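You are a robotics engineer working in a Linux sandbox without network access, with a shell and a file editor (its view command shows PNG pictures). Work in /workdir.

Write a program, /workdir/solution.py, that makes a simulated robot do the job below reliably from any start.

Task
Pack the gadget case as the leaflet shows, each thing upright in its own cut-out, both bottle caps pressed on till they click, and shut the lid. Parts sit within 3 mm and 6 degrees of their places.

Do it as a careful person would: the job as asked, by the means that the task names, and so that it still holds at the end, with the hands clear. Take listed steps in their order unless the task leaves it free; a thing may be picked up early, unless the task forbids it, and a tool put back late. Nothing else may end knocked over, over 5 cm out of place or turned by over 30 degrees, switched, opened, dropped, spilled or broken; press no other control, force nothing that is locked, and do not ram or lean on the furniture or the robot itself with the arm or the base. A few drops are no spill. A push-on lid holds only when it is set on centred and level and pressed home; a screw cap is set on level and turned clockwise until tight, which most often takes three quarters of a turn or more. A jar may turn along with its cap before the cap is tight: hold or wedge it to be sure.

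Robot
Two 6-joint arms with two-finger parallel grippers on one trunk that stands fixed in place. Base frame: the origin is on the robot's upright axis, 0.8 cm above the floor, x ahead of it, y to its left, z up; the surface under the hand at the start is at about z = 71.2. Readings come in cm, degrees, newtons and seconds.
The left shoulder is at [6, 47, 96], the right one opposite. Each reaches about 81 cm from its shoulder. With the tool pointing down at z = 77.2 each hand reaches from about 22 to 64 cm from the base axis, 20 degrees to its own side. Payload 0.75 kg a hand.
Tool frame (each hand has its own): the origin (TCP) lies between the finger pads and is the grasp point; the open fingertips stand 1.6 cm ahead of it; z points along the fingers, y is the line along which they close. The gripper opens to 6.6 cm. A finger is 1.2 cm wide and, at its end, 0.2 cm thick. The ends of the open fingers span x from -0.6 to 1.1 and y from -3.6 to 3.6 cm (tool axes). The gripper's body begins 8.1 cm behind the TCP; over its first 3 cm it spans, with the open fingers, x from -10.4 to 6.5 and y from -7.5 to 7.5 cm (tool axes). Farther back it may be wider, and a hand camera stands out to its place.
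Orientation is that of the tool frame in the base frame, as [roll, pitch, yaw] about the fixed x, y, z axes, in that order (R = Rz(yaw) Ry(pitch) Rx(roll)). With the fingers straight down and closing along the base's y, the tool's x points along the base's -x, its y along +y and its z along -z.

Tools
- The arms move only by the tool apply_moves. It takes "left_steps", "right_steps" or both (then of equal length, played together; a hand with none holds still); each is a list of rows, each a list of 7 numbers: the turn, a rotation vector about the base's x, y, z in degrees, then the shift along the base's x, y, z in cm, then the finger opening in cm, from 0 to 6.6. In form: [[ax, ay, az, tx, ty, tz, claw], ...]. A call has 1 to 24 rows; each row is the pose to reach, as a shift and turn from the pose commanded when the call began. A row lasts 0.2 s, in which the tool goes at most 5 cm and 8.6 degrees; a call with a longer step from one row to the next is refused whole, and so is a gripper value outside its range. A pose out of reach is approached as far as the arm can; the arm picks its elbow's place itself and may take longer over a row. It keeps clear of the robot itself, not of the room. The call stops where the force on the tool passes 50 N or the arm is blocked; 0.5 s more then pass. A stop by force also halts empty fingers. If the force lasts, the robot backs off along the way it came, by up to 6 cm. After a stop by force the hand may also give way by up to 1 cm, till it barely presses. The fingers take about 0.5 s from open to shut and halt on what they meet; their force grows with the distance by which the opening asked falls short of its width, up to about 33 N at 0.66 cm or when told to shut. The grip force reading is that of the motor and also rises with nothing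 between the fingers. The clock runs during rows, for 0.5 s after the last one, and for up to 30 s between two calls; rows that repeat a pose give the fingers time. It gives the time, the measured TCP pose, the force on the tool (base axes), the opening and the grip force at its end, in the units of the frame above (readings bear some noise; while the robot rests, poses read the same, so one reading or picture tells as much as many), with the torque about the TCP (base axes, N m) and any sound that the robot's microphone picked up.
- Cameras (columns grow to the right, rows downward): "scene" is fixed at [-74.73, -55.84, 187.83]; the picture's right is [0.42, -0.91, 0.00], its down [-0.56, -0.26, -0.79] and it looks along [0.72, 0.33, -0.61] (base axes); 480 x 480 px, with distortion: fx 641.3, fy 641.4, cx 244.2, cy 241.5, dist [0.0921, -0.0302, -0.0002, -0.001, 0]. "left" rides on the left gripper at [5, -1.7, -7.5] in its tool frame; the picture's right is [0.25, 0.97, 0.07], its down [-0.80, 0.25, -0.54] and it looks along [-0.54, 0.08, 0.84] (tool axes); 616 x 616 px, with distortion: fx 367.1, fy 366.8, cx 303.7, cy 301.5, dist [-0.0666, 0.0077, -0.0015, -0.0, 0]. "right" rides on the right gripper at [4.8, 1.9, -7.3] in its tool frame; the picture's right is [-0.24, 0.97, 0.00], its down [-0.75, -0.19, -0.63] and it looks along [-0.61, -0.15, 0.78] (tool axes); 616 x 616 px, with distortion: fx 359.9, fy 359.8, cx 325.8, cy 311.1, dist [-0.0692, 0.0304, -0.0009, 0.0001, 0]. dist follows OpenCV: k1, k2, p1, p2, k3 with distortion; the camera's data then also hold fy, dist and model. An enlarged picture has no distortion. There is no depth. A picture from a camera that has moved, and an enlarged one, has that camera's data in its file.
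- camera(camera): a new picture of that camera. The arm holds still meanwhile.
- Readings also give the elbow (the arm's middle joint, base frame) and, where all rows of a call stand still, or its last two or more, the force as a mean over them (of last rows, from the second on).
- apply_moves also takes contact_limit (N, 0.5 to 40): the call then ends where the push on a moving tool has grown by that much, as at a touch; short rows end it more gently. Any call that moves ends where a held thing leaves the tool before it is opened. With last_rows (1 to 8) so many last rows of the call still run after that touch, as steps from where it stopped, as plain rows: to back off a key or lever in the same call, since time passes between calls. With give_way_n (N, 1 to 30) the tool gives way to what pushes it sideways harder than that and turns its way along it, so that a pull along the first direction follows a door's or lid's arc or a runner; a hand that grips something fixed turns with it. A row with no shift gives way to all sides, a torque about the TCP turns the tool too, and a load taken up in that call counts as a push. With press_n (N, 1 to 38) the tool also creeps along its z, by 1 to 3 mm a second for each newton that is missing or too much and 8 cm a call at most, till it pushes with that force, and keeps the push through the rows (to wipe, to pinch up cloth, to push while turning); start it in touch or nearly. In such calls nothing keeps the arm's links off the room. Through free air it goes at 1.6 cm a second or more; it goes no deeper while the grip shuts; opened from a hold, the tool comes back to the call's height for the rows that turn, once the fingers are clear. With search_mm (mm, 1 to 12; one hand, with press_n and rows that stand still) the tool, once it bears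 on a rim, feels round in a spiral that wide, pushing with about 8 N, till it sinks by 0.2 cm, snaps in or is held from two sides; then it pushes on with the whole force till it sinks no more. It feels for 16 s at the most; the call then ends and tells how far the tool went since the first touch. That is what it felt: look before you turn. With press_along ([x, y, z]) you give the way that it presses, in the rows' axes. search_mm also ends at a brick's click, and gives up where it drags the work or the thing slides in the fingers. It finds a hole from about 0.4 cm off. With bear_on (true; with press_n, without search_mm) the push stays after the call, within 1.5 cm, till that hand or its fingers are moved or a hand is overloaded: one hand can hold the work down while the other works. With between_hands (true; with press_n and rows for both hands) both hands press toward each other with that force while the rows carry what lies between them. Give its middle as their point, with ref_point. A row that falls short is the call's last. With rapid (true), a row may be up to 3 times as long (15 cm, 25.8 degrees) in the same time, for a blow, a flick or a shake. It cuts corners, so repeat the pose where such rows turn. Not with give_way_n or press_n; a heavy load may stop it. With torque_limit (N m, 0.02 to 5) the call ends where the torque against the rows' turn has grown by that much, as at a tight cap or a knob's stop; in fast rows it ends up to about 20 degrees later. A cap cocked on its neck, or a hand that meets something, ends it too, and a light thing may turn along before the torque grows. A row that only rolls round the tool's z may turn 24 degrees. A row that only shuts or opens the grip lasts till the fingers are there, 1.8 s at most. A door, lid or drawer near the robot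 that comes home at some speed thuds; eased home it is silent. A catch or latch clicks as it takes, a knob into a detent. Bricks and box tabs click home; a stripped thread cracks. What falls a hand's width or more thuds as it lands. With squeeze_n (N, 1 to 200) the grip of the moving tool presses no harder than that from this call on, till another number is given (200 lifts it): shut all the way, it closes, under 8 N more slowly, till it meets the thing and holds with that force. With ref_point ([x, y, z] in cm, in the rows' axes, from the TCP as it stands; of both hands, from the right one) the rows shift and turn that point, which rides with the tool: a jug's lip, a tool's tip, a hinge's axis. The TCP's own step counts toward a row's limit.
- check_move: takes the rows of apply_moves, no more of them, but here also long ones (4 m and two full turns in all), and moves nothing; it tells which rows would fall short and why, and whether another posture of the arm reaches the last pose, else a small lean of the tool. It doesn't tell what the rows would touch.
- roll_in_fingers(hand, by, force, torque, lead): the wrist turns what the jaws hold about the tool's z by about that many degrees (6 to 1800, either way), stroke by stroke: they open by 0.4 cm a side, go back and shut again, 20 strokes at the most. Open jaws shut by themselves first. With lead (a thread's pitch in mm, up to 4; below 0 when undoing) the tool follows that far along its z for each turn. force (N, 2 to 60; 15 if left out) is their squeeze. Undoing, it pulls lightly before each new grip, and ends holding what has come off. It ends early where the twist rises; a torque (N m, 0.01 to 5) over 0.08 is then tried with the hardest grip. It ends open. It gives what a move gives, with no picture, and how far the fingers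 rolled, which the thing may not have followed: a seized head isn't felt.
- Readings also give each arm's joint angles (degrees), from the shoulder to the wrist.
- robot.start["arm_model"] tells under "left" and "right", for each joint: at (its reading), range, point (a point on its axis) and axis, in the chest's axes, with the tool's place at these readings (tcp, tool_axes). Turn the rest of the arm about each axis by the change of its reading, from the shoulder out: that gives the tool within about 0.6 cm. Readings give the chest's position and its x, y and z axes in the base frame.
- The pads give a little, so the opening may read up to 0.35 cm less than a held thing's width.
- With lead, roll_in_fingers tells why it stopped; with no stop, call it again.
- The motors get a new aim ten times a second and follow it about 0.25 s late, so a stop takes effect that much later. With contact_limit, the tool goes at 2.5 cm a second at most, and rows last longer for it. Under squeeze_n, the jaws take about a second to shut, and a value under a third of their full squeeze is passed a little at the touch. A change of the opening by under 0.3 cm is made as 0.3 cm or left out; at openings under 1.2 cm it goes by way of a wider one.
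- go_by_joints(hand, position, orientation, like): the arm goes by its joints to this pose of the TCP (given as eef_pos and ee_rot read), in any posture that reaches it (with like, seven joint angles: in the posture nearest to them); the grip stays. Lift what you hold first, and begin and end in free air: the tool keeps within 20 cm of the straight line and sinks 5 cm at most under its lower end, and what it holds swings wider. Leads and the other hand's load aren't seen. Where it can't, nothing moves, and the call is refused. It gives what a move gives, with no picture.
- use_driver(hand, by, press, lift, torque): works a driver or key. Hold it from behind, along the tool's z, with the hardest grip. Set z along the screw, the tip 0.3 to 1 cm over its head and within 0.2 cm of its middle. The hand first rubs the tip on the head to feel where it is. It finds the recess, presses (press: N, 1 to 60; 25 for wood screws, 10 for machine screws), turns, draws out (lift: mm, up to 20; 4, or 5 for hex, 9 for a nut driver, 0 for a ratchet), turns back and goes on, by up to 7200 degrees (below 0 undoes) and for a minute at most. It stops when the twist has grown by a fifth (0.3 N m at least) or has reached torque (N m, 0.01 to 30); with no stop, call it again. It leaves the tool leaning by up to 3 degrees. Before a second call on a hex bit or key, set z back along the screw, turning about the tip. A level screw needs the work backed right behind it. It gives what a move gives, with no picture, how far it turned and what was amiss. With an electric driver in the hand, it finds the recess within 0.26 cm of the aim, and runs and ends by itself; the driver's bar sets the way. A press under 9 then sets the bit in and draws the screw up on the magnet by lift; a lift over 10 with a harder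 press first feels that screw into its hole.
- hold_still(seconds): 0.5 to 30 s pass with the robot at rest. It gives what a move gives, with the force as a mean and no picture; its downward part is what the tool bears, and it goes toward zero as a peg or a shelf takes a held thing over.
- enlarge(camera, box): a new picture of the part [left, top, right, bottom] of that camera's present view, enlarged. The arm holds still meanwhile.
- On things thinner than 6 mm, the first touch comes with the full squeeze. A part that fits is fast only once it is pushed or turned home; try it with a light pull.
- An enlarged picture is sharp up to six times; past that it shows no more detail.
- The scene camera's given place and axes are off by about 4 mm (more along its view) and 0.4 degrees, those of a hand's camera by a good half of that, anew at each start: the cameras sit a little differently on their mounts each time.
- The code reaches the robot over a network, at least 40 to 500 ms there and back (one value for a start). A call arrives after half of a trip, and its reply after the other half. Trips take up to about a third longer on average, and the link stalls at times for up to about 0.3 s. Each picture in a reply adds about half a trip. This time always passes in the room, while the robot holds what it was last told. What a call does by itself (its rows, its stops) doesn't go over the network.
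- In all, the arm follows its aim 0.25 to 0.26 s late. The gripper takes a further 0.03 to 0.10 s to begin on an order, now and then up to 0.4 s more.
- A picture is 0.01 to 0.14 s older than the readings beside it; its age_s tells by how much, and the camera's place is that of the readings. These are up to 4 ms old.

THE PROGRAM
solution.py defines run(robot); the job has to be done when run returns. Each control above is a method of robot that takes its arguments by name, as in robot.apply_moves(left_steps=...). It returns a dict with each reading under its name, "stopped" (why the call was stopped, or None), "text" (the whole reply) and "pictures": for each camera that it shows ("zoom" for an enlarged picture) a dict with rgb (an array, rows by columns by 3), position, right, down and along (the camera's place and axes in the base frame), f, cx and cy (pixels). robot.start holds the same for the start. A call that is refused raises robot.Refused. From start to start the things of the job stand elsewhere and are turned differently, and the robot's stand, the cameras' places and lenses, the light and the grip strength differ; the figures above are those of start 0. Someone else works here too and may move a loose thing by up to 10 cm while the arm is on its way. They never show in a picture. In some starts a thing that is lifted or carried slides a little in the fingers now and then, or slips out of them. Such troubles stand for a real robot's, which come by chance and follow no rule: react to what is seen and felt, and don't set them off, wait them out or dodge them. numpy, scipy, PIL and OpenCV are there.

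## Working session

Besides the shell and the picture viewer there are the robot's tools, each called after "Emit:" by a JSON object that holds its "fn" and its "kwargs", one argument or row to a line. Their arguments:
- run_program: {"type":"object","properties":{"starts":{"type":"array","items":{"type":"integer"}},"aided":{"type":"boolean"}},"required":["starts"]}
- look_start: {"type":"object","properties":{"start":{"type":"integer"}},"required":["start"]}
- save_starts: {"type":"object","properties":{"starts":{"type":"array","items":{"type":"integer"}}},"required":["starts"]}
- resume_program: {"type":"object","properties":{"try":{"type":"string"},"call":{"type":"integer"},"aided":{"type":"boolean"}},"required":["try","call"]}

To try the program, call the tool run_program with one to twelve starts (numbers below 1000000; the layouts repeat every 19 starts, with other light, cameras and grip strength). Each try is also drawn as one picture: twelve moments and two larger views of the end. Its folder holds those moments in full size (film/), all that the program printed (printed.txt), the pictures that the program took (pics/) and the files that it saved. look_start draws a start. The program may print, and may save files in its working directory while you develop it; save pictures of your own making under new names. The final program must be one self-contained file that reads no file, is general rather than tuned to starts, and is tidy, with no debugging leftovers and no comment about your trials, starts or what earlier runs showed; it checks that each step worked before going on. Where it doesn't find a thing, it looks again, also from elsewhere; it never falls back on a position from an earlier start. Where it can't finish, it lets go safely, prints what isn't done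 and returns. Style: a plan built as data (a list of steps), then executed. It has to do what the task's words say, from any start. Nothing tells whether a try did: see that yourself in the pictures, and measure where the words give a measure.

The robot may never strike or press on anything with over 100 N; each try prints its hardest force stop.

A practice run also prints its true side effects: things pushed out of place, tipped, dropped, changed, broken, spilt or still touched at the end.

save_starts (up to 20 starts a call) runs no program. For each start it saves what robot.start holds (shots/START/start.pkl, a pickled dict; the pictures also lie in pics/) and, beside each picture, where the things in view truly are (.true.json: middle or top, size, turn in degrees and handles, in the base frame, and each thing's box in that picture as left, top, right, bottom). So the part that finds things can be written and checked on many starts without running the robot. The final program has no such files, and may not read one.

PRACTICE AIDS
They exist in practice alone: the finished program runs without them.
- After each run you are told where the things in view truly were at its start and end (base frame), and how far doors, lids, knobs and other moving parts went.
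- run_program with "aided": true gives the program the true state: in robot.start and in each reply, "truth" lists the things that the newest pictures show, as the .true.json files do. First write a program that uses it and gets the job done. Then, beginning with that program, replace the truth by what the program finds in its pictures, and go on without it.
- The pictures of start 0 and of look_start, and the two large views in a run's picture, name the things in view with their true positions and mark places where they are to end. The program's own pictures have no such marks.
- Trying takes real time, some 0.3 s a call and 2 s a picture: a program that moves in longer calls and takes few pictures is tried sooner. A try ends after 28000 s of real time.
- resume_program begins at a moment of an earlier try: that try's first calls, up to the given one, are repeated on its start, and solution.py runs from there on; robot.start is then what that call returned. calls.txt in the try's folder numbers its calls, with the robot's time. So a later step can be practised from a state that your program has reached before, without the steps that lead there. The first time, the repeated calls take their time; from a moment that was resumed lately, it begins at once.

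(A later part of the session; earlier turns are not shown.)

```bash
cd /workdir && cat src/c_vision.py src/d_arm.py
```

```text
# ---------------------------------------------------------------- seeing

# pose: the fit. information, pull: the picture's own cost round that pose, d'Id - 2 pull'd.
# match: how much of the outline in view lies on edges. seen: how much outline is in view.
Fit = namedtuple("Fit", "pose covariance information pull match seen")
OPPONENT = np.float32([[1 / 3, 1 / 3, 1 / 3], [0.6, -0.6, 0], [0.35, 0.35, -0.7]])
DOTS = 30


@cache
def stamp_of(mark):
    """A picture of a mark, with DOTS pixels to the cm."""
    ink = cv2.putText(np.zeros((140, 460), np.uint8), mark.text, (20, 105), cv2.FONT_HERSHEY_DUPLEX, 4, 255, 13)
    if mark.text == ".":
        ink = cv2.circle(0 * ink, (70, 70), 60, 255, -1)
    x, y, width, height = cv2.boundingRect(ink)
    stamp = cv2.resize(np.float32(ink[y:y + height, x:x + width]) * mark.ink,
                       (round(mark.width * DOTS), round(mark.height * DOTS)), interpolation=cv2.INTER_AREA)
    return cv2.GaussianBlur(np.pad(stamp, 5), (0, 0), 1)


def lookup(image, pixels):
    grid = pixels.astype(np.float32).reshape(len(pixels), -1, 2)
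    values = cv2.remap(image, grid, None, cv2.INTER_LINEAR, borderMode=cv2.BORDER_REPLICATE)
    return values.reshape(pixels.shape[:-1] + image.shape[2:])


def told_pose(picture):
    """The camera's pose that came with a picture."""
    camera = pose(*picture["position"])
    camera[:3, :3] = Rotation.from_matrix(np.c_[picture["right"], picture["down"], picture["along"]]).as_matrix()
    return camera


class View:
    """A picture, freed of its distortion, with the camera's pose."""

    def __init__(self, picture, camera):
        self.camera, self.told = camera, told_pose(picture)
        self.lens = np.array([[picture["f"], 0, picture["cx"]],
                              [0, picture.get("fy", picture["f"]), picture["cy"]], [0, 0, 1.]])
        height, width = picture["rgb"].shape[:2]
        grid = cv2.initUndistortRectifyMap(self.lens, np.array(picture.get("dist", [0.] * 5)),
                                           None, self.lens, (width, height), cv2.CV_32FC1)
        self.rgb = cv2.remap(np.uint8(picture["rgb"]), *grid, cv2.INTER_CUBIC,
                             borderMode=cv2.BORDER_REPLICATE)
        self.tones = cv2.transform(np.float32(self.rgb), OPPONENT)
        self.open = np.pad(np.ones((height - 8, width - 8), np.float32), 4)
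        self.maps = {}
        self.arm = self.q = None

    @property
    def eye(self):
        return self.camera[:3, 3]

    def sway(self, frame):
        """The covariance that the arm's own errors give to a pose seen in this view."""
        return spread(frame, 0.06, 0.2, self.arm.true_frames(self.q)[5])

    def project(self, frame, points):
        rays = moved(inv(self.camera) @ frame, points)
        return rays[..., :2] / np.maximum(rays[..., 2:], 0.3) * np.diag(self.lens)[:2] + self.lens[:2, 2]

    def cover(self, frame, solids, margin):
        """Leaves out the part of the picture that these solids fill."""
        self.maps.clear()
        for solid in solids:
            hull = cv2.convexHull(self.project(frame, solid.points).astype(np.int32))
            cv2.fillConvexPoly(self.open, hull, 0)
            cv2.polylines(self.open, [hull], True, 0, 2 * margin)

    def pixels_per_cm(self, frame, points):
        return self.lens[0, 0] / np.median(norm(moved(frame, points) - self.eye, axis=1))

    def normals(self, frame, edges):
        """Where the edges lie in the picture, and their outward normals there."""
        pixels = self.project(frame, edges.points)
        ahead = self.project(frame, edges.points + 0.01 * edges.directions) - pixels
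        ahead /= norm(ahead, axis=1, keepdims=True) + 1e-9
        return pixels, np.c_[-ahead[:, 1], ahead[:, 0]]

    def evidence(self, step):
        """Shrunk maps of how likely an edge is: 16 ways of getting lighter, 8 of changing."""
        if step not in self.maps:
            tones, free = (cv2.resize(image, None, fx=1 / step, fy=1 / step,
                                      interpolation=cv2.INTER_AREA)
                           for image in (self.tones, self.open))
            gx, gy = (cv2.Scharr(tones, -1, k, 1 - k, scale=1 / 32) for k in (1, 0))
            xx, xy, yy = ((a * b) @ np.ones(3, np.float32) for a, b in ((gx, gx), (gx, gy), (gy, gy)))
            total = np.sqrt(xx + yy)
            ridge = np.maximum(total - 0.9 * cv2.GaussianBlur(total, (0, 0), 1.2), 0) ** 2
            free = np.float32(free > 0.99)
            strength = free * ridge / (ridge + 1)
            maps = np.empty((24,) + free.shape, np.float32)
            for k in range(8):
                c, s = math.cos(k * math.pi / 8), math.sin(k * math.pi / 8)
                aligned = (c * c * xx + 2 * c * s * xy + s * s * yy) / (xx + yy + 1e-3)
                edge = strength * np.clip(4 * aligned - 2.85, 0, 1)
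                lighter = c * gx[..., 0] + s * gy[..., 0] > 0
                maps[k] = cv2.GaussianBlur(edge * lighter, (0, 0), 1.1)
                maps[k + 16] = cv2.GaussianBlur(edge, (0, 0), 1.1)
                maps[k + 8] = maps[k + 16] - maps[k]
            self.maps[step] = np.int8((np.minimum(170 * maps, 100) - 20) * free)
        return self.maps[step]

    def scores(self, frame, edges, poses, tolerance):
        """How well edges that were made for the frame suit each of many poses near it."""
        if len(edges.points) < 5:
            return np.zeros(len(poses))
        wanted = tolerance * self.pixels_per_cm(frame, edges.points) / 1.4
        step = min((1, 1.5, 2, 3, 4, 6, 8, 12), key=lambda s: abs(math.log(s / wanted)))
        maps = self.evidence(step)
        normal = self.normals(frame, edges)[1]
        way = np.round(np.arctan2(normal[:, 1], normal[:, 0]) * 8 / math.pi).astype(np.int32)
        layer = np.where(edges.side == 0, 16 + way % 8, (way + 8 * (edges.side < 0)) % 16)
        shrink = np.array([[1, 0, 0.5], [0, 1, 0.5], [0, 0, step]])
        cameras = np.float32(shrink @ self.lens @ inv(self.camera)[:3] @ poses)
        points = np.float32(np.c_[edges.points, np.ones(len(layer))].T)
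        u, v, w = (cameras[:, k] @ points for k in range(3))
        w = 1 / np.maximum(w, 0.1)
        height, width = maps.shape[1:]
        row, column = (np.int32(np.clip(a * w, 0, n - 1)) for a, n in ((v, height), (u, width)))
        values = maps.take((np.int32(layer) * height + row) * width + column)
        return values @ np.float32(edges.weight / edges.weight.sum() / 100)

    def coloured(self, body):
        """A mask of what may be the body by its hue, be it paler or deeper."""
        if body.colour is None:
            return self.open
        own, hues = (t[..., 1:] / (t[..., :1] + 15) for t in (OPPONENT @ body.colour, self.tones))
        depth = np.clip(hues @ own / (own @ own), 0.35, 1.7)
        return self.open * (norm(hues - depth[..., None] * own, axis=2) < 0.13)

    def hue_share(self, body, frame):
        inside = np.zeros_like(self.open)
        outline = cv2.convexHull(np.int32(self.project(body.sized(frame), body.points)))
        cv2.fillConvexPoly(inside, outline, 1)
        return (inside * self.coloured(body)).sum() / ((inside * self.open).sum() + 1)

    def legible(self, thing, frame):
        """How clearly, from 0 to 1, the mark shows where it would be at this pose; NaN if hidden."""
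        mark, stamp, frame = thing.mark, stamp_of(thing.mark), thing.sized(frame)
        place, eye = pose(mark.x, 0, thing.size[2]), moved(inv(frame), self.eye)
        if mark.z:
            place = pose(z=mark.z, yaw=math.degrees(math.atan2(eye[1], eye[0]))) @ pose(thing.size[0] / 2, pitch=90)
        x, y = np.meshgrid(*((n / 2 + 3.5 - np.arange(n + 8)) / DOTS for n in stamp.shape), indexing="ij")
        pixels, eye = self.project(frame @ place, np.dstack([x, y, 0 * x])), moved(inv(place), eye)
        if lookup(self.open, pixels).mean() < 0.7 or eye[2] < 0.2 * norm(eye):
            return math.nan
        patch, stamp = (image - cv2.GaussianBlur(image, (0, 0), 3)
                        for image in (lookup(self.tones, pixels)[..., 0], stamp))
        return max(0., cv2.matchTemplate(patch, stamp, cv2.TM_CCOEFF_NORMED).max()) ** 2

    def offsets(self, pixels, normal, side, grain, reach):
        """The way along each normal to the likeliest edge, and how clear that edge is."""
        steps = np.arange(-reach - 1.5, reach + 1.6, 0.5)
        across = pixels[:, None] + grain * steps[:, None] * normal[:, None]
        lengthwise = grain * np.c_[normal[:, 1], -normal[:, 0]][:, None]
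        tones = cv2.GaussianBlur(self.tones, (0, 0), 0.65 * grain)
        profiles = [lookup(tones, across + k * lengthwise) for k in (-2.4, -1.2, 0, 1.2, 2.4)]
        slope = 2 * np.gradient(np.mean(profiles, 0), axis=1)
        change, askew = norm(slope, axis=2), norm(profiles[0] - profiles[-1], axis=2) / 2
        peak = ((change > np.roll(change, 1, 1)) & (change >= np.roll(change, -1, 1))
                & (abs(steps) <= reach) & (slope[..., 0] * side[:, None] >= 0))
        appeal = peak * change ** 0.7 * np.exp(-1.4 * (steps / reach) ** 2)
        best = appeal.argmax(1).clip(1, len(steps) - 2)
        a, b, c = (change[np.arange(len(best)), best + k] for k in (-1, 0, 1))
        between = np.clip(0.25 * (a - c) / np.minimum(a - 2 * b + c, -1e-6), -0.25, 0.25)
        clear = peak.any(1) * b ** 3 / (b ** 3 + 16 + askew[np.arange(len(best)), best] ** 3)
        return grain * (steps[best] + between), clear

    def fit(self, body, guess, covariance, others=()):
        """The pose near the guess at which the body's outline lies on the picture's edges."""
        frame = hunt([self], body, guess, covariance, others)
        prior = inv(covariance + 1e-12 * np.eye(6))
        for reach in (4, 2.5):
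            edges = body.edges(frame, self.eye, others)
            if len(edges.points):
                shown = lookup(self.open, self.project(frame, edges.points)) > 0.99
                edges = Edges(*(column[shown] for column in edges))
            seen = edges.weight.sum() * body.spacing
            if seen < 1.5:
                return Fit(guess, covariance, np.zeros((6, 6)), np.zeros(6), 0., 0.)
            grain = max(1., 0.045 * self.pixels_per_cm(frame, edges.points))
            for _ in range(3):
                pixels, normal = self.normals(frame, edges)
                offset, clear = self.offsets(pixels, normal, edges.side, grain, reach)
                rate = np.array([((self.project(frame @ nudge, edges.points) - pixels) * normal).sum(1)
                                 for nudge in twist(1e-4 * np.eye(6))]) / 1e-4
                trust = edges.weight * clear / (1 + (2 * offset / (grain * reach)) ** 2) ** 2
                trust /= (0.7 * grain) ** 2 * (1 + trust.sum() / 60)
                information, pull = rate * trust @ rate.T, rate * trust @ offset
                change = np.linalg.solve(information + prior, pull - prior @ untwist(inv(guess) @ frame))
                frame = frame @ twist(change)
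        hits = clear * np.exp(-0.5 * ((offset - change @ rate) / grain) ** 2)
        return Fit(frame, inv(information + prior), information, pull - information @ change,
                   np.average(hits, weights=edges.weight), seen)


def hunt(views, body, frame, covariance, others):
    """A rough pose: the best of random ones, drawn ever closer together."""
    random = np.random.default_rng(0)
    root = np.linalg.cholesky(covariance + 1e-12 * np.eye(6))
    outlines = {view: body.edges(frame, view.eye, others) for view in views}
    points = np.concatenate([edges.points for edges in outlines.values()])
    if len(points) < 5:
        return frame
    draws = random.normal(size=(3000, 6)) * 1.2
    tolerance = min(0.6, 0.5 * np.std([moved(t, points) - points for t in twist(draws[:20] @ root.T)]) + 0.05)
    for _ in range(3 + int(tolerance / 0.09)):
        poses = frame @ twist(draws @ root.T)
        score = sum(view.scores(frame, edges, poses, tolerance) for view, edges in outlines.items())
        best = draws[np.argsort(0.003 * (draws ** 2).sum(1) - score)[:40]]
        jitter = random.multivariate_normal(np.zeros(6), 0.5 * np.cov(best.T), 500)
        draws = np.r_[best, best[random.integers(0, 20, 500)] + jitter]
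        tolerance = max(0.75 * tolerance, min(tolerance, 0.12))
    return frame @ twist(root @ best[0])


def sweep(views, body, turns, centre, reach, grid, count, relief=None):
    """The best few poses of a body, out of these turns at every place round the centre.

    The body stands as high as the centre, or rests on the relief."""
    tiles = math.ceil(reach / (16 * grid))
    side = 2 * reach / tiles
    cells = np.array(list(product(np.arange(grid - side, side, 2 * grid) / 2, repeat=2)))
    may_show, found = {view: cv2.dilate(view.coloured(body), np.ones((7, 7))) for view in views}, []
    for corner, turn in product(product((np.arange(tiles) + 0.5) * side - reach, repeat=2), turns):
        places = centre + np.pad(cells + corner, ((0, 0), (0, 1))) + turn[:3, 3]
        if relief:
            places[:, 2] = relief.resting_heights(turn, places)
        middle = pose(*turn[:3, 2] * body.size[2] / 2)
        hues = sum(lookup(mask, view.project(middle, places)) for view, mask in may_show.items())
        places = places[hues > 0.5 * len(views)]
        if len(places):
            poses = np.tile(turn, (len(places), 1, 1))
            poses[:, :3, 3] = places
            frame = poses.mean(0)
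            score = sum(view.scores(frame, body.edges(frame, view.eye), poses, grid) for view in views)
            found.append((score.max(), poses[score.argmax()]))
    best = []
    for score, frame in sorted(found, key=lambda entry: -entry[0]):
        if score > 0.05 and len(best) < count and all(norm((frame - other)[:3, 3]) > 4 * grid for other in best):
            best.append(frame)
    return best


def locate(views, body, guess, covariance, others):
    """The pose near the guess that suits several views best, and each view's own fit there."""
    frame, prior = hunt(views, body, guess, covariance, others), inv(covariance)
    frame = hunt(views, body, frame, 0.25 * covariance, others)
    for _ in range(2):
        normal, slope, fits = prior, -prior @ untwist(inv(guess) @ frame), []
        for view in views:
            fit = view.fit(body, frame, view.sway(frame) + 0.01 * covariance, others)
            soften = inv(np.eye(6) + fit.information @ view.sway(frame))
            normal = normal + soften @ fit.information
            slope = slope + soften @ (fit.pull + fit.information @ untwist(inv(frame) @ fit.pose))
            fits.append((view, fit))
        frame = frame @ twist(np.linalg.solve(normal, slope))
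    return frame, fits
# ---------------------------------------------------------------- the arms

UPPER_ARM, ELBOW_BEND, FOREARM, HAND = 30.585, 11.227, 30., 19.974
JOINT_RANGE = np.array([(-170, -100, 21, -170, 5, -172), (170, 68.5, 170, 170, 122, 172)])
FINGERS_DOWN = pose(pitch=180)
< truncated lines 267-273 >
...  0.4, 0.4, 0.4, 0.005, 0.005, 0, 0.08, 0.08, 0.08, 0.004, 0.004, 0.004]


class Linkage:
    """An arm's geometry, both as it is read and as it truly stands."""

    def __init__(self, side, mount):
        self.side, self.mount = side, mount
        self.shoulder = pose(6, 47 * side, 96)
        self.errors = np.zeros(len(ERROR_SIZES))

    def frames(self, q):
        """The frames at the six joints, then the tool's."""
        waist = self.shoulder @ pose(yaw=-self.side * q[0])
        upper = waist @ pose(pitch=q[1] + ELBOW_BEND)
        elbow = upper @ pose(z=UPPER_ARM, pitch=q[2] - ELBOW_BEND)
        roll = elbow @ pose(z=FOREARM, yaw=-self.side * q[3])
        wrist = roll @ pose(pitch=q[4])
        hand = wrist @ pose(yaw=-self.side * q[5])
        return np.array([waist, upper, elbow, roll, wrist, hand, hand @ pose(z=HAND)])

    def screws(self, frames):
        """The twist of a turn by one radian, a column for each joint."""
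        axes = frames[range(6), :3, [2, 1, 1, 2, 1, 2]]
        axes[[0, 3, 5]] *= -self.side
        return np.c_[np.cross(frames[:6, :3, 3], axes), axes].T

    def gravity(self, q):
        """The torque of the arm's weight on each joint, in N m."""
        frames = self.frames(q)
        at = frames[:, :3, 3]
        centres = np.array([(at[1] + 2 * at[2]) / 3, (at[2] + at[3]) / 2,
                            moved(frames[6], np.array([-1.5, 0, -11]))])
        masses = (np.arange(6) <= np.c_[[1, 2, 5]]) * np.c_[[0.8, 0.75, 0.85]]
        screws = self.screws(frames)
        rise = screws[2] + centres[:, 1:2] * screws[3] - centres[:, :1] * screws[4]
        return -0.0981 * (masses * rise).sum(0)

    def angles(self, tool):
        """The joint angles for a pose of the tool (or for many), stretched out if it is too far."""
        x, y, z = np.moveaxis((tool - self.shoulder)[..., :3, 3] - HAND * tool[..., :3, 2], -1, 0)
        span = np.clip(np.sqrt(x * x + y * y + z * z), 5, UPPER_ARM + FOREARM - 1e-3)
        waist, dip = np.arctan2(y, x), np.arctan2(np.hypot(x, y), z)
        up, down = (np.arccos((a * a + span * span - b * b) / (2 * a * span))
                    for a, b in ((UPPER_ARM, FOREARM), (FOREARM, UPPER_ARM)))
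        (cw, sw), (cd, sd) = ((np.cos(a), np.sin(a)) for a in (waist, dip + down))
        x, y, z = np.moveaxis(tool[..., :3, :3], (-2, -1), (0, 1))
        x, y = cw * x + sw * y, cw * y - sw * x
        x, z = cd * x - sd * z, sd * x + cd * z
        q = [-self.side * waist, dip - up, up + down, -self.side * np.arctan2(y[2], x[2]),
             np.arccos(np.clip(z[2], -1, 1)), -self.side * np.arctan2(z[1], -z[0])]
        return np.degrees(np.stack(q, -1)) + (0, -ELBOW_BEND, ELBOW_BEND, 0, 0, 0)

    def bending(self, q):
        """How the joints' errors add to their readings."""
        torque = self.gravity(q)
        return np.c_[np.eye(6), np.diag(torque), np.diag(np.tanh(torque * (1, 1, 1, 20, 20, 100)))]

    def stand(self):
        return self.shoulder @ twist(self.errors[18:24]) @ inv(self.shoulder)

    def true_frames(self, q):
        return self.stand() @ self.frames(q + self.bending(q) @ self.errors[:18])

    def camera(self, q):
        return self.true_frames(q)[6] @ self.mount @ twist(self.errors[24:])

    def camera_rates(self, q):
        """The camera's twist for each of the errors."""
        return np.c_[self.screws(self.true_frames(q)) @ np.radians(self.bending(q)),
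                     adjoint(self.shoulder), adjoint(self.camera(q))]

    def solve_roughly(self, tools):
        return self.angles(inv(self.stand()) @ tools) - self.errors[:6]

    def solve(self, tool):
        """The readings at which the tool truly has this pose."""
        q = self.solve_roughly(tool)
        return q - self.bending(q)[:, 6:] @ self.errors[6:18]


def leeway(q):
    """The least angle by which a joint stays within its range."""
    return np.minimum(q - JOINT_RANGE[0], JOINT_RANGE[1] - q).min(-1)


def eased(count):
    """Shares of a way that starts and ends gently."""
    share = np.arange(1, count + 1) / count
    return share * share * (3 - 2 * share)


class Arm(Linkage):
    """Drives an arm, making up for the sag and the friction of its joints."""

    GIVE = np.array([0.3, 0.154, 0.16, 0.9, 0.7, 0])
    FRICTION = np.array([0.27, 0.2, 0.4, 0.12, 0.08, 0.28])
    LOAD_FRICTION = np.array([0, 0.068, 0, 0, 0, 0])

    def __init__(self, robot, name):
        super().__init__(1 if name == "left" else -1, None)
        self.robot, self.name = robot, name
        self.claw, self.push, self.heard_click = WIDE_OPEN, 0., False
        self.load = self.hold = self.aim = None
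        self.read(robot.start)
        self.mount = inv(self.reading) @ told_pose(robot.start["pictures"][name])

    @property
    def pose(self):
        return self.true_frames(self.q)[6]

    def read(self, reply):
        self.reading = pose(*reply[self.name + "_eef_pos"], *reply[self.name + "_ee_rot"][::-1])
        self.q = self.angles(self.reading)
        self.opening = reply[self.name + "_grip_width"]

    def take_aim(self, rise):
        """Gives the motors a known aim a little above the tool, for rows count from their aim."""
        aim = raised(self.reading, rise)
        self.aim, self.push = np.clip(self.angles(aim), *JOINT_RANGE), 0.
        aim = self.frames(self.aim)[6]
        self.read(self.robot.go_by_joints(
            hand=self.name, position=aim[:3, 3].tolist(), like=np.insert(self.aim, 2, 0).tolist(),
            orientation=Rotation.from_matrix(aim[:3, :3]).as_euler("xyz", degrees=True).tolist()))

    def send(self, aims, **options):
        """Plays one row for each aim of the joints."""
        before, rows = self.frames(self.aim)[6], []
        for aim in aims:
            tool = self.frames(aim)[6]
            turn = np.degrees(untwist(tool @ inv(before))[3:])
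            rows.append(np.r_[turn, (tool - before)[:3, 3], self.claw].round(5).tolist())
        reply = self.robot.apply_moves(**{self.name + "_steps": rows}, **options)
        self.read(reply)
        self.aim = aims[-1]
        self.heard_click |= any(sound in str(reply.get("heard")) for sound in ("click", "snap"))
        if self.load and (self.opening < 0.25 or "left the tool" in str(reply["stopped"])):
            lost, self.load = self.load, None
            row = norm(np.subtract(aims, self.q), axis=1).argmin()
            lost.put(self.true_frames(aims[max(0, row - 3)])[6] @ lost.local)
            lost.put(None)
            lost.has_fallen = True
            self.take_aim(1.5)
            raise Trouble(f"the {lost.name} slipped out of the fingers")
        if reply["stopped"] or "out of reach" in reply["text"]:
            self.take_aim(1.5)
            raise Trouble(f"the {self.name} arm stopped: {reply['stopped'] or 'out of reach'}")

    def torques(self, q, push):
        """What the joints bear while the fingertips push down with so many newtons."""
        frames, force = self.frames(q), np.array([0, 0, push])
        wrench = np.r_[force, np.cross(moved(frames[6], Fingers.TIP), force)]
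        return self.gravity(q) + wrench @ self.screws(frames) / 100

    def follow(self, path, push=0.):
        """Goes through these readings and ends with this push."""
        lead, aims = self.aim - self.q + self.GIVE * self.torques(self.q, self.push), []
        pushes = np.linspace(self.push, push, len(path) + 1)[1:]
        if push < self.push:
            pushes = np.maximum(push, self.push - 7 * np.arange(1, len(path) + 1))
        for last, q, self.push in zip((self.q, *path), path, pushes):
            torque = self.torques(q, self.push)
            band = self.FRICTION + self.LOAD_FRICTION * abs(torque)
            lead = np.clip(lead + 12 * (q - last), -band, band)
            aims.append(q - self.GIVE * torque + lead)
        for part in np.array_split(aims + aims[-1:], 1 + len(aims) // 24):
            self.send(part)

    def pass_freely(self, path):
        """Goes through these readings, or back again if something is in the way."""
        start, was_free = self.q, not self.push
        self.follow(path)
        if was_free and norm((self.pose - self.true_frames(path[-1])[6])[:3, 3]) > 1.2:
            self.follow(np.r_[path[::-1], [start]])
            raise Trouble(f"something is in the way of the {self.name} hand")

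    def swing(self, goal):
        """Turns the joints evenly to these readings."""
        start = self.q
        tools = [self.frames(q)[6] for q in np.linspace(start, goal, 11)]
        steps = np.array([untwist(inv(a) @ b) for a, b in zip(tools, tools[1:])])
        rows = 15 * max(norm(steps[:, :3], axis=1).max() / 3.3, norm(steps[:, 3:], axis=1).max() / 0.115)
        legs = 1 + int(rows / 20)
        for end in np.linspace(start, goal, legs + 1)[1:]:
            self.pass_freely(self.q + np.outer(eased(3 + int(rows / legs)), end - self.q))

    def glide(self, *goals, speed=8., push=0.):
        """Takes the tool straight to one pose after the other, at so many cm a second."""
        tools = []
        for start, goal in zip((self.pose, *goals), goals):
            way = untwist(inv(start) @ goal)
            rows = 3 + int(max(5 * norm(way[:3]) / speed, 16 * norm(way[3:])))
            tools.extend(start @ twist(np.outer(eased(rows), way)))
        if push:
            self.follow(self.path(tools), push)
        else:
            self.pass_freely(self.path(tools))

    def path(self, tools):
        """The readings for these poses of the tool."""
        path = np.array([self.solve(tool) for tool in tools])
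        if leeway(path[-1]) < -1:
            raise Trouble(f"the {self.name} arm does not reach")
        return path

    def grip(self, opening, squeeze=200):
        self.claw = float(np.clip(opening, 0, WIDE_OPEN))
        self.send([self.aim] * 4, squeeze_n=squeeze)

    def view_of(self, picture, camera):
        """A view without the part that the fingers fill."""
        view = View(picture, camera)
        view.cover(self.camera(self.q) @ inv(self.mount), Fingers(self.opening).solids, int(picture["f"] / 70))
        view.arm, view.q = self, self.q
        return view

    def look(self):
        return self.view_of(self.robot.camera(camera=self.name)["pictures"][self.name], self.camera(self.q))

    def zoom(self, view, points):
        """An enlarged view of the part of the present one that shows these points."""
        middle, radius = cv2.minEnclosingCircle(np.float32(view.project(np.eye(4), points)))
        half = min(radius + 25, len(view.rgb) / 2)
        middle = np.clip(middle, half, len(view.rgb) - half)
        box = np.r_[middle - half, middle + half].astype(int).tolist()
        picture = self.robot.enlarge(camera=self.name, box=box)["pictures"]["zoom"]
        return self.view_of(picture, view.camera @ inv(view.told) @ told_pose(picture))

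    def balls(self, opening):
        """Centres and radii of balls that fill the hand, in the tool's frame."""
        balls = [(*self.mount[:3, 3], 1.8), BRACKET, (-5, 0, -13.5, 3.1),
                 (0, 0, -12.5, 3.8), (0, 0, -16, 3.8), (0, 0, -20, 4.5)]
        balls += [(x, y, -9.6, 1.8) for x in (-1.2, 0.8) for y in np.linspace(-6.4, 6.4, 9)]
        for solid in Fingers(opening).solids:
            sections = solid.points.reshape(-1, 4, 3)[:, [0, 1, 3, 2]]
            sections = np.concatenate([sections, (sections + np.roll(sections, 1, 1))[:, ::2] / 2], 1)
            for a, b in zip(sections, sections[1:]):
                count = 12 if len(sections) == 2 else 3
                balls += [(*point, 0) for point in np.linspace(a, b, count).reshape(-1, 3)]
        return np.array(balls)

    def bulk(self):
        """The balls of the hand as it is now, with those of its load."""
        balls = self.balls(self.opening)
        return np.r_[balls, skin(self.load, self.load.local)] if self.load else balls

    def lowest(self, tool):
        balls = self.bulk()
        return (moved(tool, balls[:, :3])[:, 2] - balls[:, 3]).min()


class Calibration:
    """The arms' errors, the things' scale and the bed's height that suit all sightings best.

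    An anchor is a place (x, y, yaw) where a body stood still while it was sighted."""

    def __init__(self, arms):
        self.arms = arms
        self.sizes = np.r_[0.03, 1.5, ERROR_SIZES, ERROR_SIZES]
        self.expected = np.r_[0.96, 72, 0 * ERROR_SIZES, 0 * ERROR_SIZES]
        self.values = self.expected.copy()
        self.sightings = []
        Body.scale = self.values[0]

    @property
    def bed(self):
        return self.values[1]

    def new_anchor(self, frame):
        place = np.r_[frame[:2, 3], heading(frame)]
        self.sizes = np.r_[self.sizes, 5, 5, 20]
        self.expected, self.values = np.r_[self.expected, place], np.r_[self.values, place]
        return len(self.values) - 3

    def anchored(self, anchor, height=0.):
        x, y, yaw = self.values[anchor:anchor + 3]
        return pose(x, y, self.bed + height, yaw)

    def share(self, arm):
        first = 2 + self.arms.index(arm) * len(ERROR_SIZES)
        return slice(first, first + len(ERROR_SIZES))

    def add(self, view, body, fit, anchor, height=0.):
        """Takes in the fit of a level body that stands so high over the bed."""
        arm, q = view.arm, view.q
        ray = (inv(fit.pose) @ view.camera)[:3, 3]
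        error = 0.08 / body.size.max()
        jitter = (spread(fit.pose, 0.03, 0.1, arm.true_frames(q)[5])
                  + spread(fit.pose, 0.02, math.degrees(error)))
        jitter[:3, :3] += error ** 2 * np.outer(ray, ray)
        soften = inv(np.eye(6) + fit.information @ jitter)
        self.sightings.append((arm, q, inv(view.camera) @ fit.pose, Body.scale, anchor, height,
                               soften @ fit.information, soften @ fit.pull))

    def improve(self):
        normal = np.eye(len(self.values))
        slope = (self.expected - self.values) / np.maximum(self.sizes, 1e-9)
        for arm, q, sighted, scale, anchor, height, information, pull in self.sightings:
            place = self.anchored(anchor, height)
            foreseen = inv(arm.camera(q)) @ place
            foreseen[:3, 3] *= scale / Body.scale
            miss = untwist(inv(sighted) @ foreseen)
            rates = np.zeros((6, len(self.values)))
            rates[:3, 0] = inv(foreseen)[:3, 3] / Body.scale
            rates[2, 1], rates[5, anchor + 2] = 1, math.radians(1)
            rates[:2, anchor:anchor + 2] = place[:2, :2].T
            rates[:, self.share(arm)] = -adjoint(inv(place)) @ arm.camera_rates(q)
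            rates *= self.sizes
            trust = (1 + miss @ information @ miss / 20) ** -0.5
            normal += trust * rates.T @ information @ rates
            slope += trust * rates.T @ (pull - information @ miss)
        self.values = self.values + self.sizes * np.linalg.solve(normal, slope)
        Body.scale = self.values[0]
        for arm in self.arms:
            arm.errors = self.values[self.share(arm)]
```

```bash
cd /workdir && cat src/e_space.py src/f_scene.py
```

```text
# ---------------------------------------------------------------- keeping clear

TALLEST = 7.5
ROOM = 1.6


def skin(body, frame):
    """Balls of no size on a body's outline, for clearance tests."""
    rings = [along(ring(body.size, body.size[0] * body.is_round, z), 0.8)[0]
             for z in np.linspace(0, body.solids[0].points[:, 2].max(), 3)]
    return np.pad(moved(body.sized(frame), np.concatenate(rings)), ((0, 0), (0, 1)))


class Obstacles:
    """The bodies where they are now, over a level floor."""

    def __init__(self, bodies, floor):
        self.floor = floor
        pieces = [(body.pose, body.scale, solid) for body in bodies for solid in body.solids]
        corners = [moved(frame, scale * solid.points) for frame, scale, solid in pieces]
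        self.low, self.high = (np.reshape([f(c, 0) for c in corners], (-1, 3)) for f in (np.min, np.max))
        self.facets = np.reshape([frame[:3, :3] @ FACETS for frame, _, _ in pieces], (-1,) + FACETS.shape)
        self.support = np.reshape([(c @ f).max(0) for c, f in zip(corners, self.facets)],
                                  (-1, FACETS.shape[1]))

    def clearance(self, frames, balls):
        """The gap, up to ROOM, round a forearm and the balls that ride on its tool."""
        centres = np.r_[moved(frames[6], balls[:, :3]), np.linspace(*frames[2:4, :3, 3], 7)]
        radii = np.r_[balls[:, 3], [4.] * 7]
        reach = (radii + ROOM)[:, None, None]
        i, j = np.nonzero(((centres[:, None] + reach > self.low)
                           & (centres[:, None] - reach < self.high)).all(2))
        gaps = ((centres[i, None] @ self.facets[j])[:, 0] - self.support[j]).max(1) - radii[i]
        return min(gaps.min(initial=ROOM), (centres[:, 2] - radii).min() - self.floor)


def swept(balls, tool):
    """The balls of a hand on its way from above down to just over this pose."""
    near, nearer = ((inv(tool) @ backed(tool, way))[:3, 3] for way in (2.5, 0.5))
    return np.concatenate([balls + (*near, 0), balls + (*nearer, 0)]
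                          + [balls[balls[:, 3] > 0] + (*(near + rise * tool[2, :3]), 0)
                             for rise in np.arange(1.5, 8, 1.5)])


def widened(image, radius):
    return cv2.dilate(image, cv2.getStructuringElement(cv2.MORPH_ELLIPSE, (2 * round(radius) + 1,) * 2))


class Relief:
    """What a thing would come down on: maps in the case's unscaled frame.

    They give the height, the gap to be left over it, and whether it is firm and level."""

    CELL, HALF = 0.2, 75

    def __init__(self, scene, thing):
        self.frame = scene.case.sized(scene.case.pose)
        low, high = (f(thing.solids[0].points, 0) * thing.scale for f in (np.min, np.max))
        self.rind = min(0.7, (high - low).min() / 2)
        self.core = np.array(list(product(*(np.linspace(a, b, 2 + int(b - a))
                                            for a, b in zip(low + self.rind, high - self.rind)))))
        back, firm = inv(self.frame), scene.trays + scene.case.family()
        maps = np.zeros((round(2 * self.HALF / self.CELL),) * 2 + (3,), np.float32)

        def paint(points, *values):
            corners = np.int32((points[:, :2] + self.HALF) / self.CELL + 0.5)
            cv2.fillConvexPoly(maps, cv2.convexHull(corners), values)

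        maps[..., 1] = 2
        for body in scene.trays + sorted(scene.bodies(thing), key=lambda body: body.pose[2, 3]):
            frame, is_firm = back @ body.sized(body.pose), int(body in firm)
            for solid in body.solids:
                points = moved(frame, solid.points)
                paint(points, points[:, 2].max(), 1 - is_firm, 0)
                paint(points[solid.points[:, 2] > solid.points[:, 2].max() - 0.01],
                      points[:, 2].max(), 1 - is_firm, is_firm)
            for cut_out in body.cut_outs if is_firm else ():
                mouth = moved(frame, cut_out.rings[2])
                paint(mouth, mouth[0, 2] - 0.8, 0, 0)
        self.height, self.gap, self.is_firm = cv2.split(maps)
        self.ground = widened(self.height, 0.4 / self.CELL)

    def cells(self, points):
        x, y = np.moveaxis(np.int32((points[..., :2] + self.HALF) / self.CELL + 0.5), -1, 0)
        return y * len(self.height) + x

    def resting_heights(self, turn, places):
        """How high in the room the thing rests at each place when it has this turn."""
        back, points = inv(self.frame), moved(turn, self.core)
        round_about = self.cells(points @ back[:3, :3].T) - self.cells(np.zeros(2))
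        under = self.ground.take(self.cells(moved(back, places))[:, None] + round_about, mode="clip")
        return self.frame[2, 3] + self.rind + (Body.scale * under - points[:, 2]).max(1)


def route(arm, goal, obstacles, balls):
    """Joint readings to pass on a clear way to the goal: the shortest of some random detours.

    A load is kept over the bed."""
    lever = np.array([1, 0.9, 0.6, 0.3, 0.3, 0.2])
    nearest = min(36, arm.pose[0, 3] - 2, arm.true_frames(goal)[6, 0, 3] - 2) if arm.load else 17

    def clearance(q):
        frames = arm.true_frames(q)
        return min(obstacles.clearance(frames, balls), frames[6, 0, 3] - nearest)

    ends = [(q, clearance(q)) for q in (arm.q, goal)]

    def is_clear(way):
        points = np.concatenate([np.linspace(a, b, 2 + int(norm((b - a) * lever) / 1.5))
                                 for a, b in zip(way, way[1:])])
        return all(clearance(q) > min(ROOM, *(gap + 0.1 * norm((q - end) * lever)
                                              for end, gap in ends)) - 0.4
                   for q in random.permutation(points))

    random = np.random.default_rng(0)
    ways = [np.array([arm.q, goal])]
    for size in np.linspace(2, 22, 400):
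        shares = np.sort(random.uniform(-0.15, 1.15, random.integers(1, 3))).clip(0, 1)
        detour = random.normal((0, -1, 0.5, 0, 0, 0), (0.3, 0.6, 0.7, 0.3, 0.7, 1.5), (len(shares), 6))
        stops = arm.q + np.outer(shares, goal - arm.q) + size * detour
        ways.append(np.array([arm.q, *stops.clip(JOINT_RANGE[0] + 3, JOINT_RANGE[1] - 3), goal]))
    for way in sorted(ways, key=lambda w: norm(np.diff(w, axis=0) * lever, axis=1).sum() + 4 * len(w)):
        if is_clear(way):
            return way[1:]
    raise Trouble(f"the {arm.name} arm has no clear way")
# ---------------------------------------------------------------- knowing where things are

SURE = 0.42


def likelier(close, wide):
    """The fit that kept close to what was expected, unless the free one is clearly better."""
    return wide if wide.match > close.match + 0.02 + 0.5 / (wide.seen + 1) else close


class Scene:
    """What is known of the things on the bed, and the looking that keeps it true."""

    def __init__(self, robot):
        self.arms = [Arm(robot, "left"), Arm(robot, "right")]
        self.calibration = Calibration(self.arms)
        self.things = make_things()
        self.case, self.lid = make_case(self.things), Lid()
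        self.insert = self.things["insert"] = make_insert(self.things)
        self.insert.belongs(self.case, (-4.2, 0, 3.72), 1.3)
        self.things["gold cap"].belongs(self.things["cologne"], (0, 0, 5.28), 1.22)
        self.things["blue cap"].belongs(self.things["mist bottle"], (0, 0, 4.97), 1.23)
        self.case_anchor = None
        self.trays = []
        self.random = np.random.default_rng(0)

    @property
    def bed(self):
        return self.calibration.bed

    def bodies(self, *left_out):
        return [body for body in (self.case, self.lid, *self.things.values())
                if body.local is not None and body not in left_out]

    def loose(self, *left_out):
        return [thing for thing in self.bodies(self.case, self.lid, *left_out) if not thing.is_packed]

    def is_in_case(self, thing):
        return (abs((inv(self.case.pose) @ thing.pose)[:2, 3]) < self.case.size[:2] / 2 + 1).all()

    def obstacles(self, height, *left_out):
        """The bodies over a floor that lies so high over the bed."""
        return Obstacles(self.bodies(*left_out) + self.trays, self.bed + height)

    def other(self, arm):
        return self.arms[arm is self.arms[0]]

    def home(self, arm):
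        return arm.angles(pose(26, 42 * arm.side, 104) @ FINGERS_DOWN)

    def travel(self, arm, goal):
        """Takes an arm to these readings over the tops of the things, the other one out of its way."""
        other = self.other(arm)
        if abs(other.q - self.home(other)).max() > 5 and abs(goal - self.home(arm)).max() > 5:
            self.travel(other, self.home(other))
        balls, lowest = arm.bulk(), arm.lowest(arm.pose)
        if lowest < self.bed + TALLEST + 0.5:
            arm.glide(raised(arm.pose, self.bed + TALLEST + ROOM - lowest))
        for q in route(arm, goal, self.obstacles(TALLEST, arm.load), balls):
            arm.swing(q)

    def view_from(self, arm, target, turn=0., slope=20., distance=30., flipped=False):
        """A view of the target from as near the wanted side as the arm can get.

        The sight is turned from the arm's own direction and slopes away from straight down."""
        reach = (target - arm.shoulder[:3, 3])[:2]
        yaw = math.degrees(math.atan2(reach[1], reach[0])) + turn * arm.side
        sight = arm.mount[:3, :3] @ (0, -0.29, 0.957)
        hand = FINGERS_DOWN @ pose(yaw=180 * flipped, pitch=math.degrees(math.asin(-sight[0])))
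        obstacles = self.obstacles(TALLEST + 1, arm.load)
        balls = arm.bulk() + (0, 0, 0, 1.5)
        changes = product(range(-60, 61, 15), range(-20, 41, 5), range(-8, 13, 4))
        for more_yaw, more_slope, farther in sorted(changes, key=lambda c: norm(np.divide(c, (15, 5, 3)))):
            tool = (pose(*target, yaw + more_yaw, -slope - more_slope) @ hand
                    @ pose(*-arm.mount[:3, 3] - (distance + farther) * sight))
            q = arm.solve(tool)
            if leeway(q) > 3 and tool[0, 3] > 20 and obstacles.clearance(arm.true_frames(q), balls) > 1:
                self.travel(arm, q)
                return arm.look()
        raise Trouble(f"the {arm.name} arm finds nowhere to look from")

    def views_of(self, target, distance):
        """Views from three sides, never quite the same ones."""
        arm = self.arms[int(target[1] < 0)]
        arm.claw = WIDE_OPEN
        sides = self.random.normal(((60, 28), (0, 12), (-55, 25)), (8, 2))
        return (self.view_from(arm, target, turn, slope, distance) for turn, slope in sides)

    def measure_mount(self, arm):
        """Finds where the camera sits on the hand from the fingertips before a light ground."""
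        found = []
        for opening, x, y in ((3, 35, 30), (4.5, 35, 26), (3, 45, 28), (3, 28, 25), (3, 45, 40), (6, 30, 0)):
            arm.grip(opening)
            self.travel(arm, arm.angles(pose(x, y * arm.side, 102, pitch=12) @ FINGERS_DOWN))
            view = arm.look()
            view.camera, view.open[4:-4, 4:-4] = arm.mount, 1
            fit = view.fit(Fingers(arm.opening), np.eye(4), spread(np.eye(4), 0.3, 0.03, arm.mount))
            if fit.match > 0.75:
                if any(norm((fit.pose - other)[:3, 3]) < 0.1 for other in found):
                    arm.mount = inv(fit.pose) @ arm.mount
                    arm.grip(WIDE_OPEN)
                    return
                found.append(fit.pose)
        raise Trouble(f"the {arm.name} camera does not show its fingers")

    def note_case(self, view, fit):
        """Takes in a sighting of the case, and brings the view in line with what was learnt."""
        self.case_anchor = self.case_anchor or self.calibration.new_anchor(fit.pose)
        self.calibration.add(view, self.case, fit, self.case_anchor)
        for _ in range(3):
            self.calibration.improve()
        self.case.put(self.calibration.anchored(self.case_anchor))
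        view.camera = view.arm.camera(view.q)

    def search_case(self, view, centre, reach, doubt):
        turns = [pose(z=z, yaw=yaw) for yaw in range(-60, 61, 5) for z in (-doubt, 0, doubt)]
        fits = [view.fit(self.case, guess, spread(guess, 0.5 * doubt + 0.3, (doubt, doubt, 3)), self.bodies(self.case))
                for guess in sweep([view], self.case, turns, centre, reach, 0.8, 4)]
        return max((fit for fit in fits if fit.match > 0.5 and fit.seen > 40),
                   key=lambda fit: fit.match, default=None)

    def lid_angle(self, views, angles):
        frames = [self.lid.opened(self.case, angle) for angle in angles]
        for view in views:
            view.camera = view.arm.camera(view.q)
        score = [sum(view.scores(frame, self.lid.edges(frame, view.eye), frame[None], 0.3)[0]
                     for view in views) for frame in frames]
        self.lid.turn_to(self.case, angles[np.argmax(score)])

    def calibrate(self, arm):
        """Shows the case to the arm's camera from several sides."""
        self.measure_mount(arm)
        views = []
        for turn, slope, distance, flipped in ((35, 28, 42, False), (50, 35, 24, False),
                                               (0, 30, 26, False), (-30, 25, 28, False),
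                                               (45, 12, 28, True), (40, 45, 38, False)):
            known = self.case.local is not None
            centre = self.case.pose[:3, 3] if known else np.array([46, 0, self.bed])
            view = self.view_from(arm, centre - (2, 0, 0), turn, slope, distance if known else 44, flipped)
            fit = None
            if known:
                doubt = 1 if views else 3
                fit = view.fit(self.case, self.case.pose,
                               spread(self.case.pose, 0.3 * doubt, doubt, arm.true_frames(arm.q)[5]))
            if not (fit and fit.match > 0.5):
                fit = self.search_case(view, centre, 20, 2.5)
                self.case_anchor = None if fit else self.case_anchor
            if fit:
                self.note_case(view, fit)
                views.append(view)
                self.lid_angle(views, np.arange(85, 135.))
        if len(views) < 4:
            raise Trouble(f"the {arm.name} camera does not find the case")

    def near(self, frame, body):
        """The bodies that may hide one at this place."""
        return [other for other in self.bodies(body)
                if norm((other.pose - frame)[:2, 3]) < 6 + 0.6 * (body.size.max() + other.size.max())]

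    def note_thing(self, thing, frame, fits, parent=None):
        """Takes in sightings of a thing, and turns it the way round that its mark has shown."""
        if thing.mark:
            for view, fit in fits:
                clear = np.array([view.legible(thing, way) for way in thing.ways_round(fit.pose)])
                thing.votes += np.nan_to_num(clear - (0.05 if thing.is_round else 0.12))
            ways = thing.ways_round(frame)
            thing.choice = np.argmax(thing.votes + 0.1 * ways[:, 2, 2] + 0.02 * np.eye(len(ways))[thing.choice])
            frame = ways[thing.choice]
        thing.put(frame, parent)
        if not thing.is_held:
            thing.note_seat()

    def has_room(self, thing, frame):
        """Whether a thing that stands on a tray there is clear of the other bodies."""
        return all((abs(moved(inv(other.pose), frame[:3, 3]))[:2] > other.size[:2] / 2).any()
                   for other in self.bodies(self.lid, thing))

    def merit(self, thing, fits):
        """How well outline, hue and mark suit the thing in some views."""
        match = sum(fit.seen * fit.match * min(1, 0.6 + view.hue_share(thing, fit.pose)) for view, fit in fits)
        marks = [1]
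        if thing.mark and not (thing.is_round or thing.has_fallen):
            marks = [view.legible(thing, way) for view, fit in fits for way in thing.ways_round(fit.pose)]
        return (match / (sum(fit.seen for _, fit in fits) + 0.3 * thing.size.sum())
                - max(0, 0.2 - np.nan_to_num(marks).max()))

    def candidates(self, thing, views, centre, reach):
        """Places round the centre where the views agree that the thing stands: (merit, thing, fits)."""
        step = 360 if thing.is_round else 90 / math.ceil(thing.size[0] / 2 + 4)
        turns = [pose(yaw=yaw) for yaw in np.arange(0, 360 if thing is self.insert else 180, step)]
        grid, found = (0.6 if thing is self.insert else 0.35), []
        for view in views:
            for guess in sweep([view], thing, turns, centre, reach, grid, 3):
                if not self.has_room(thing, guess) or any(
                        merit > 0.6 and norm((fits[0][1].pose - guess)[:3, 3]) < 1 for merit, _, fits in found):
                    continue
                first = view.fit(thing, guess, spread(guess, (grid, grid, 0.05), (0.3, 0.3, 5)))
                if first.match < 0.42:
                    continue
                doubt, others = spread(first.pose, (0.15, 0.15, 0.05), (0.3, 0.3, 1)), self.near(guess, thing)
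                fits = [(other, other.fit(thing, first.pose, doubt, others)) for other in views]
                fits = sorted((f for f in fits if f[1].seen), key=lambda f: f[1].match * f[1].seen)
                if fits:
                    found.append((self.merit(thing, fits), thing, fits))
        return found

    def adopt(self, candidates):
        """Notes where the missing things stand, the clearest first."""
        for merit, thing, fits in sorted(candidates, key=lambda entry: -entry[0]):
            if merit > 0.45 and thing.local is None and self.has_room(thing, fits[-1][1].pose):
                thing.votes, thing.choice = 0, 0
                self.note_thing(thing, fits[-1][1].pose, fits)

    def settle(self, thing, views, guess, shift, turn):
        """Merit, pose and fits of a thing that lies within so many cm and degrees of the guess."""
        doubt = spread(guess, shift, turn, pose(*moved(guess, thing.size * (0, 0, 0.5))))
        frame, fits = locate(views, thing, guess, doubt, self.near(guess, thing))
        return self.merit(thing, fits), frame, fits

    def examine(self, thing):
        """Finds from three sides, enlarged, just how a thing lies; forgets its place if it is not there."""
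        case, views = self.case if self.is_in_case(thing) else None, []
        for view in self.views_of(thing.middle, 20 + thing.size.max() / 2):
            if case and (fit := self.sight(case, view, case.pose, 0.2, 0.5)).match > SURE:
                view.camera = case.pose @ inv(fit.pose) @ view.camera
            views.append(view.arm.zoom(view, thing.at(thing.points)))
        ways = [self.settle(thing, views, way, 0.35, 5) for way in thing.ways_round(thing.pose)]
        thing.votes += 2 * np.array([merit for merit, _, _ in ways])
        thing.choice = np.argmax(thing.votes)
        merit, frame, fits = ways[thing.choice]
        thing.put(None)
        if merit > SURE:
            self.note_thing(thing, frame, fits, case)

    def find_fallen(self, thing, views, centre):
        """Notes where a thing lies that may have come to rest on anything, any way up."""
        grid, step, steepest = (0.8, 9, 30) if thing is self.insert else (0.45, 18, 90 * len(thing.solids))
        turns = []
        for pitch in range(0, steepest + 1, step):
            spins = 1 if thing.is_round or not pitch % 180 else 2 + 2 * round(4 * math.sin(math.radians(pitch)))
            turns += [pose(yaw=yaw, pitch=pitch) @ pose(yaw=spin * 360 / min(2, len(thing.alike)) / spins)
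                      for spin in range(spins) for yaw in range(0, 360, step)]
        thing.has_fallen = True
        found = [self.settle(thing, views, guess, grid, step / 2)
                 for guess in sweep(views, thing, turns, centre, 20, grid, 6, Relief(self, thing))]
        for merit, frame, _ in sorted(found, key=lambda entry: -entry[0])[:2]:
            if merit > 0.4 and thing.local is None:
                thing.votes, thing.choice = 0, 0
                thing.put(frame)
                self.examine(thing)

    def survey(self):
        """Calibrates the arms, then finds the things on the trays either side of the case."""
        sides = []
        for arm in self.arms:
            self.calibrate(arm)
            centre = moved(self.case.pose, np.array([-2, 31. * arm.side, Tray.FLOOR]))
            sides.append(([self.view_from(arm, centre, turn, slope, 37)
                           for turn, slope in ((65, 28), (0, 12), (-65, 25))], centre))
        for view in sides[0][0]:
            view.camera = view.arm.camera(view.q)
        for group in ([self.insert], self.things.values()):
            self.adopt([found for thing in group if thing.local is None for views, centre in sides
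                        for found in self.candidates(thing, views, np.r_[centre[:2], self.bed + Tray.FLOOR], 24)])
        self.trays = [self.find_tray(views, centre) for views, centre in sides]

    def find_tray(self, views, centre):
        """The tray round the things near the centre: the four lines that lie best on edges."""
        feet = np.vstack([centre] + [thing.at(thing.points) for thing in self.loose()
                                     if norm(thing.middle - centre) < 30])
        middle = pose(*(feet.min(0) + feet.max(0))[:2] / 2, self.bed + 0.7, heading(self.case.pose))
        line = Edges(np.outer(np.arange(-20, 21), (0, 0.5, 0)), np.array([0, 1, 0]), np.zeros(41), np.ones(41))
        for view in views:
            view.cover(self.case.sized(self.case.pose), [self.case.hull], 5)

        def side(yaw):
            frame = middle @ pose(yaw=yaw)
            ways = max(9, moved(inv(frame), feet)[:, 0].max()) + np.arange(0.4, 9, 0.15)
            poses = np.array([frame @ pose(way) for way in ways])
            score = sum(view.scores(poses[10], line, poses, 0.25) for view in views) - 0.05 * ways
            return score.max(), ways[score.argmax()]

        yaw = max(range(-35, 36), key=lambda yaw: sum(side(yaw + turn)[0] for turn in range(0, 360, 90)))
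        back, left, front, right = (side(yaw + turn)[1] for turn in range(0, 360, 90))
        return Tray(middle @ pose(yaw=yaw) @ pose((back - front) / 2, (left - right) / 2, -0.7),
                    back + front, left + right, views[0].arm.side)

    def sight(self, body, view, guess, shift, turn):
        """The fit of a body that is likely at the guess, else within so many cm and degrees of it."""
        return likelier(*(view.fit(body, guess, view.sway(guess) + share ** 2 * spread(guess, shift, turn),
                                   self.near(guess, body)) for share in (0.15, 1)))

    def check_case(self, view):
        """Brings the case's place up to date, from more views if this one does not show it there."""
        guess = pose(*self.case.pose[:2, 3], self.bed, heading(self.case.pose))
        fit = self.sight(self.case, view, guess, (0.4, 0.4, 0.1), (0, 0, 1.5))
        if fit.match > SURE or fit.seen < 3:
            self.case.put(fit.pose if fit.seen > 10 else self.case.pose)
            return
        self.find_case(self.other(view.arm) if view.arm.load else view.arm)
        raise Trouble("the case had to be found again")

    def find_case(self, arm):
        """Looks at the whole case, which may have been moved, and gives the view that shows it."""
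        centre = np.r_[self.case.pose[:2, 3], self.bed]
        for turn, slope in ((35, 25), (0, 20), (70, 30)):
            view = self.view_from(arm, centre + (0, 0, 3), turn, slope, 38)
            fit = self.search_case(view, centre, 14, 0.3)
            if fit:
                self.case.put(fit.pose)
                return view
        raise Trouble("the case is not to be seen")

    def check_lid(self, arm):
        view = self.view_from(arm, self.case.at(np.array([0, 0, 6])), -20, 35, 38)
        self.lid_angle([view], np.arange(0, 135.))
        self.check_case(view)
        self.lid_angle([view], np.arange(0, 135.))

    def shows(self, view, thing):
        """Whether the view shows the thing about where it was, or nothing of that place; notes where."""
        tilt = 3 if thing.parent or thing.has_fallen else 0.2
        fit = self.sight(thing, view, thing.pose, (0.5, 0.5, 0.15 + 0.05 * tilt), (tilt, tilt, 4))
        if self.merit(thing, [(view, fit)]) < SURE:
            return fit.seen < 0.7 * thing.size.sum() and fit.match > SURE or fit.seen < 0.3 * thing.size.sum()
        self.note_thing(thing, fit.pose, [(view, fit)], thing.parent)
        return True

    def shows_load(self, view):
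        """Whether the view shows the held thing; notes how it sits in the fingers."""
        arm, thing = view.arm, view.arm.load
        guess, pads = arm.pose @ arm.hold, arm.pose @ pose(*Fingers.PAD)
        fit = likelier(*(view.fit(thing, guess, spread(guess, (slide, 0.08, slide), (1.5, swing, 2), pads))
                         for slide, swing in ((0.13, 2), (0.5, 8))))
        if fit.match < SURE + 0.1:
            return False
        self.note_thing(thing, fit.pose, [(view, fit)], arm)
        if norm(untwist(inv(arm.hold) @ thing.local) * (1, 1, 1, 3, 3, 3)) > 0.5:
            arm.hold = thing.local
            raise Trouble(f"the {thing.name} has slid in the fingers")
        return True

    def forget_missing(self, views):
        """Forgets the places of loose things that the views should show but do not."""
        for thing in self.loose():
            fits = [(view, self.sight(thing, view, thing.pose, (0.5, 0.5, 0.15), (1, 1, 4))) for view in views]
            if sum(fit.seen for _, fit in fits) > 2 * thing.size.sum() and self.merit(thing, fits) < 0.3:
                thing.put(None)

    def search(self, thing):
        """Looks for a thing round where it was last, then on the trays and round the case."""
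        places = [body.pose[:3, 3] for body in (*self.trays, self.case)]
        if thing.last_place is not None:
            last = thing.last_place[:3, 3]
            places = sorted(places + [last], key=lambda place: norm(place - last))
        for place in places:
            centre = np.r_[place[:2], self.bed + Tray.FLOOR]
            views = list(self.views_of(centre, 32))
            self.forget_missing(views)
            if not thing.has_fallen:
                self.adopt(self.candidates(thing, views, centre, 16))
            if thing.local is None:
                self.find_fallen(thing, views, centre, 20)
            if thing.local is not None:
                return
        raise Trouble(f"the {thing.name} is not to be found")
```

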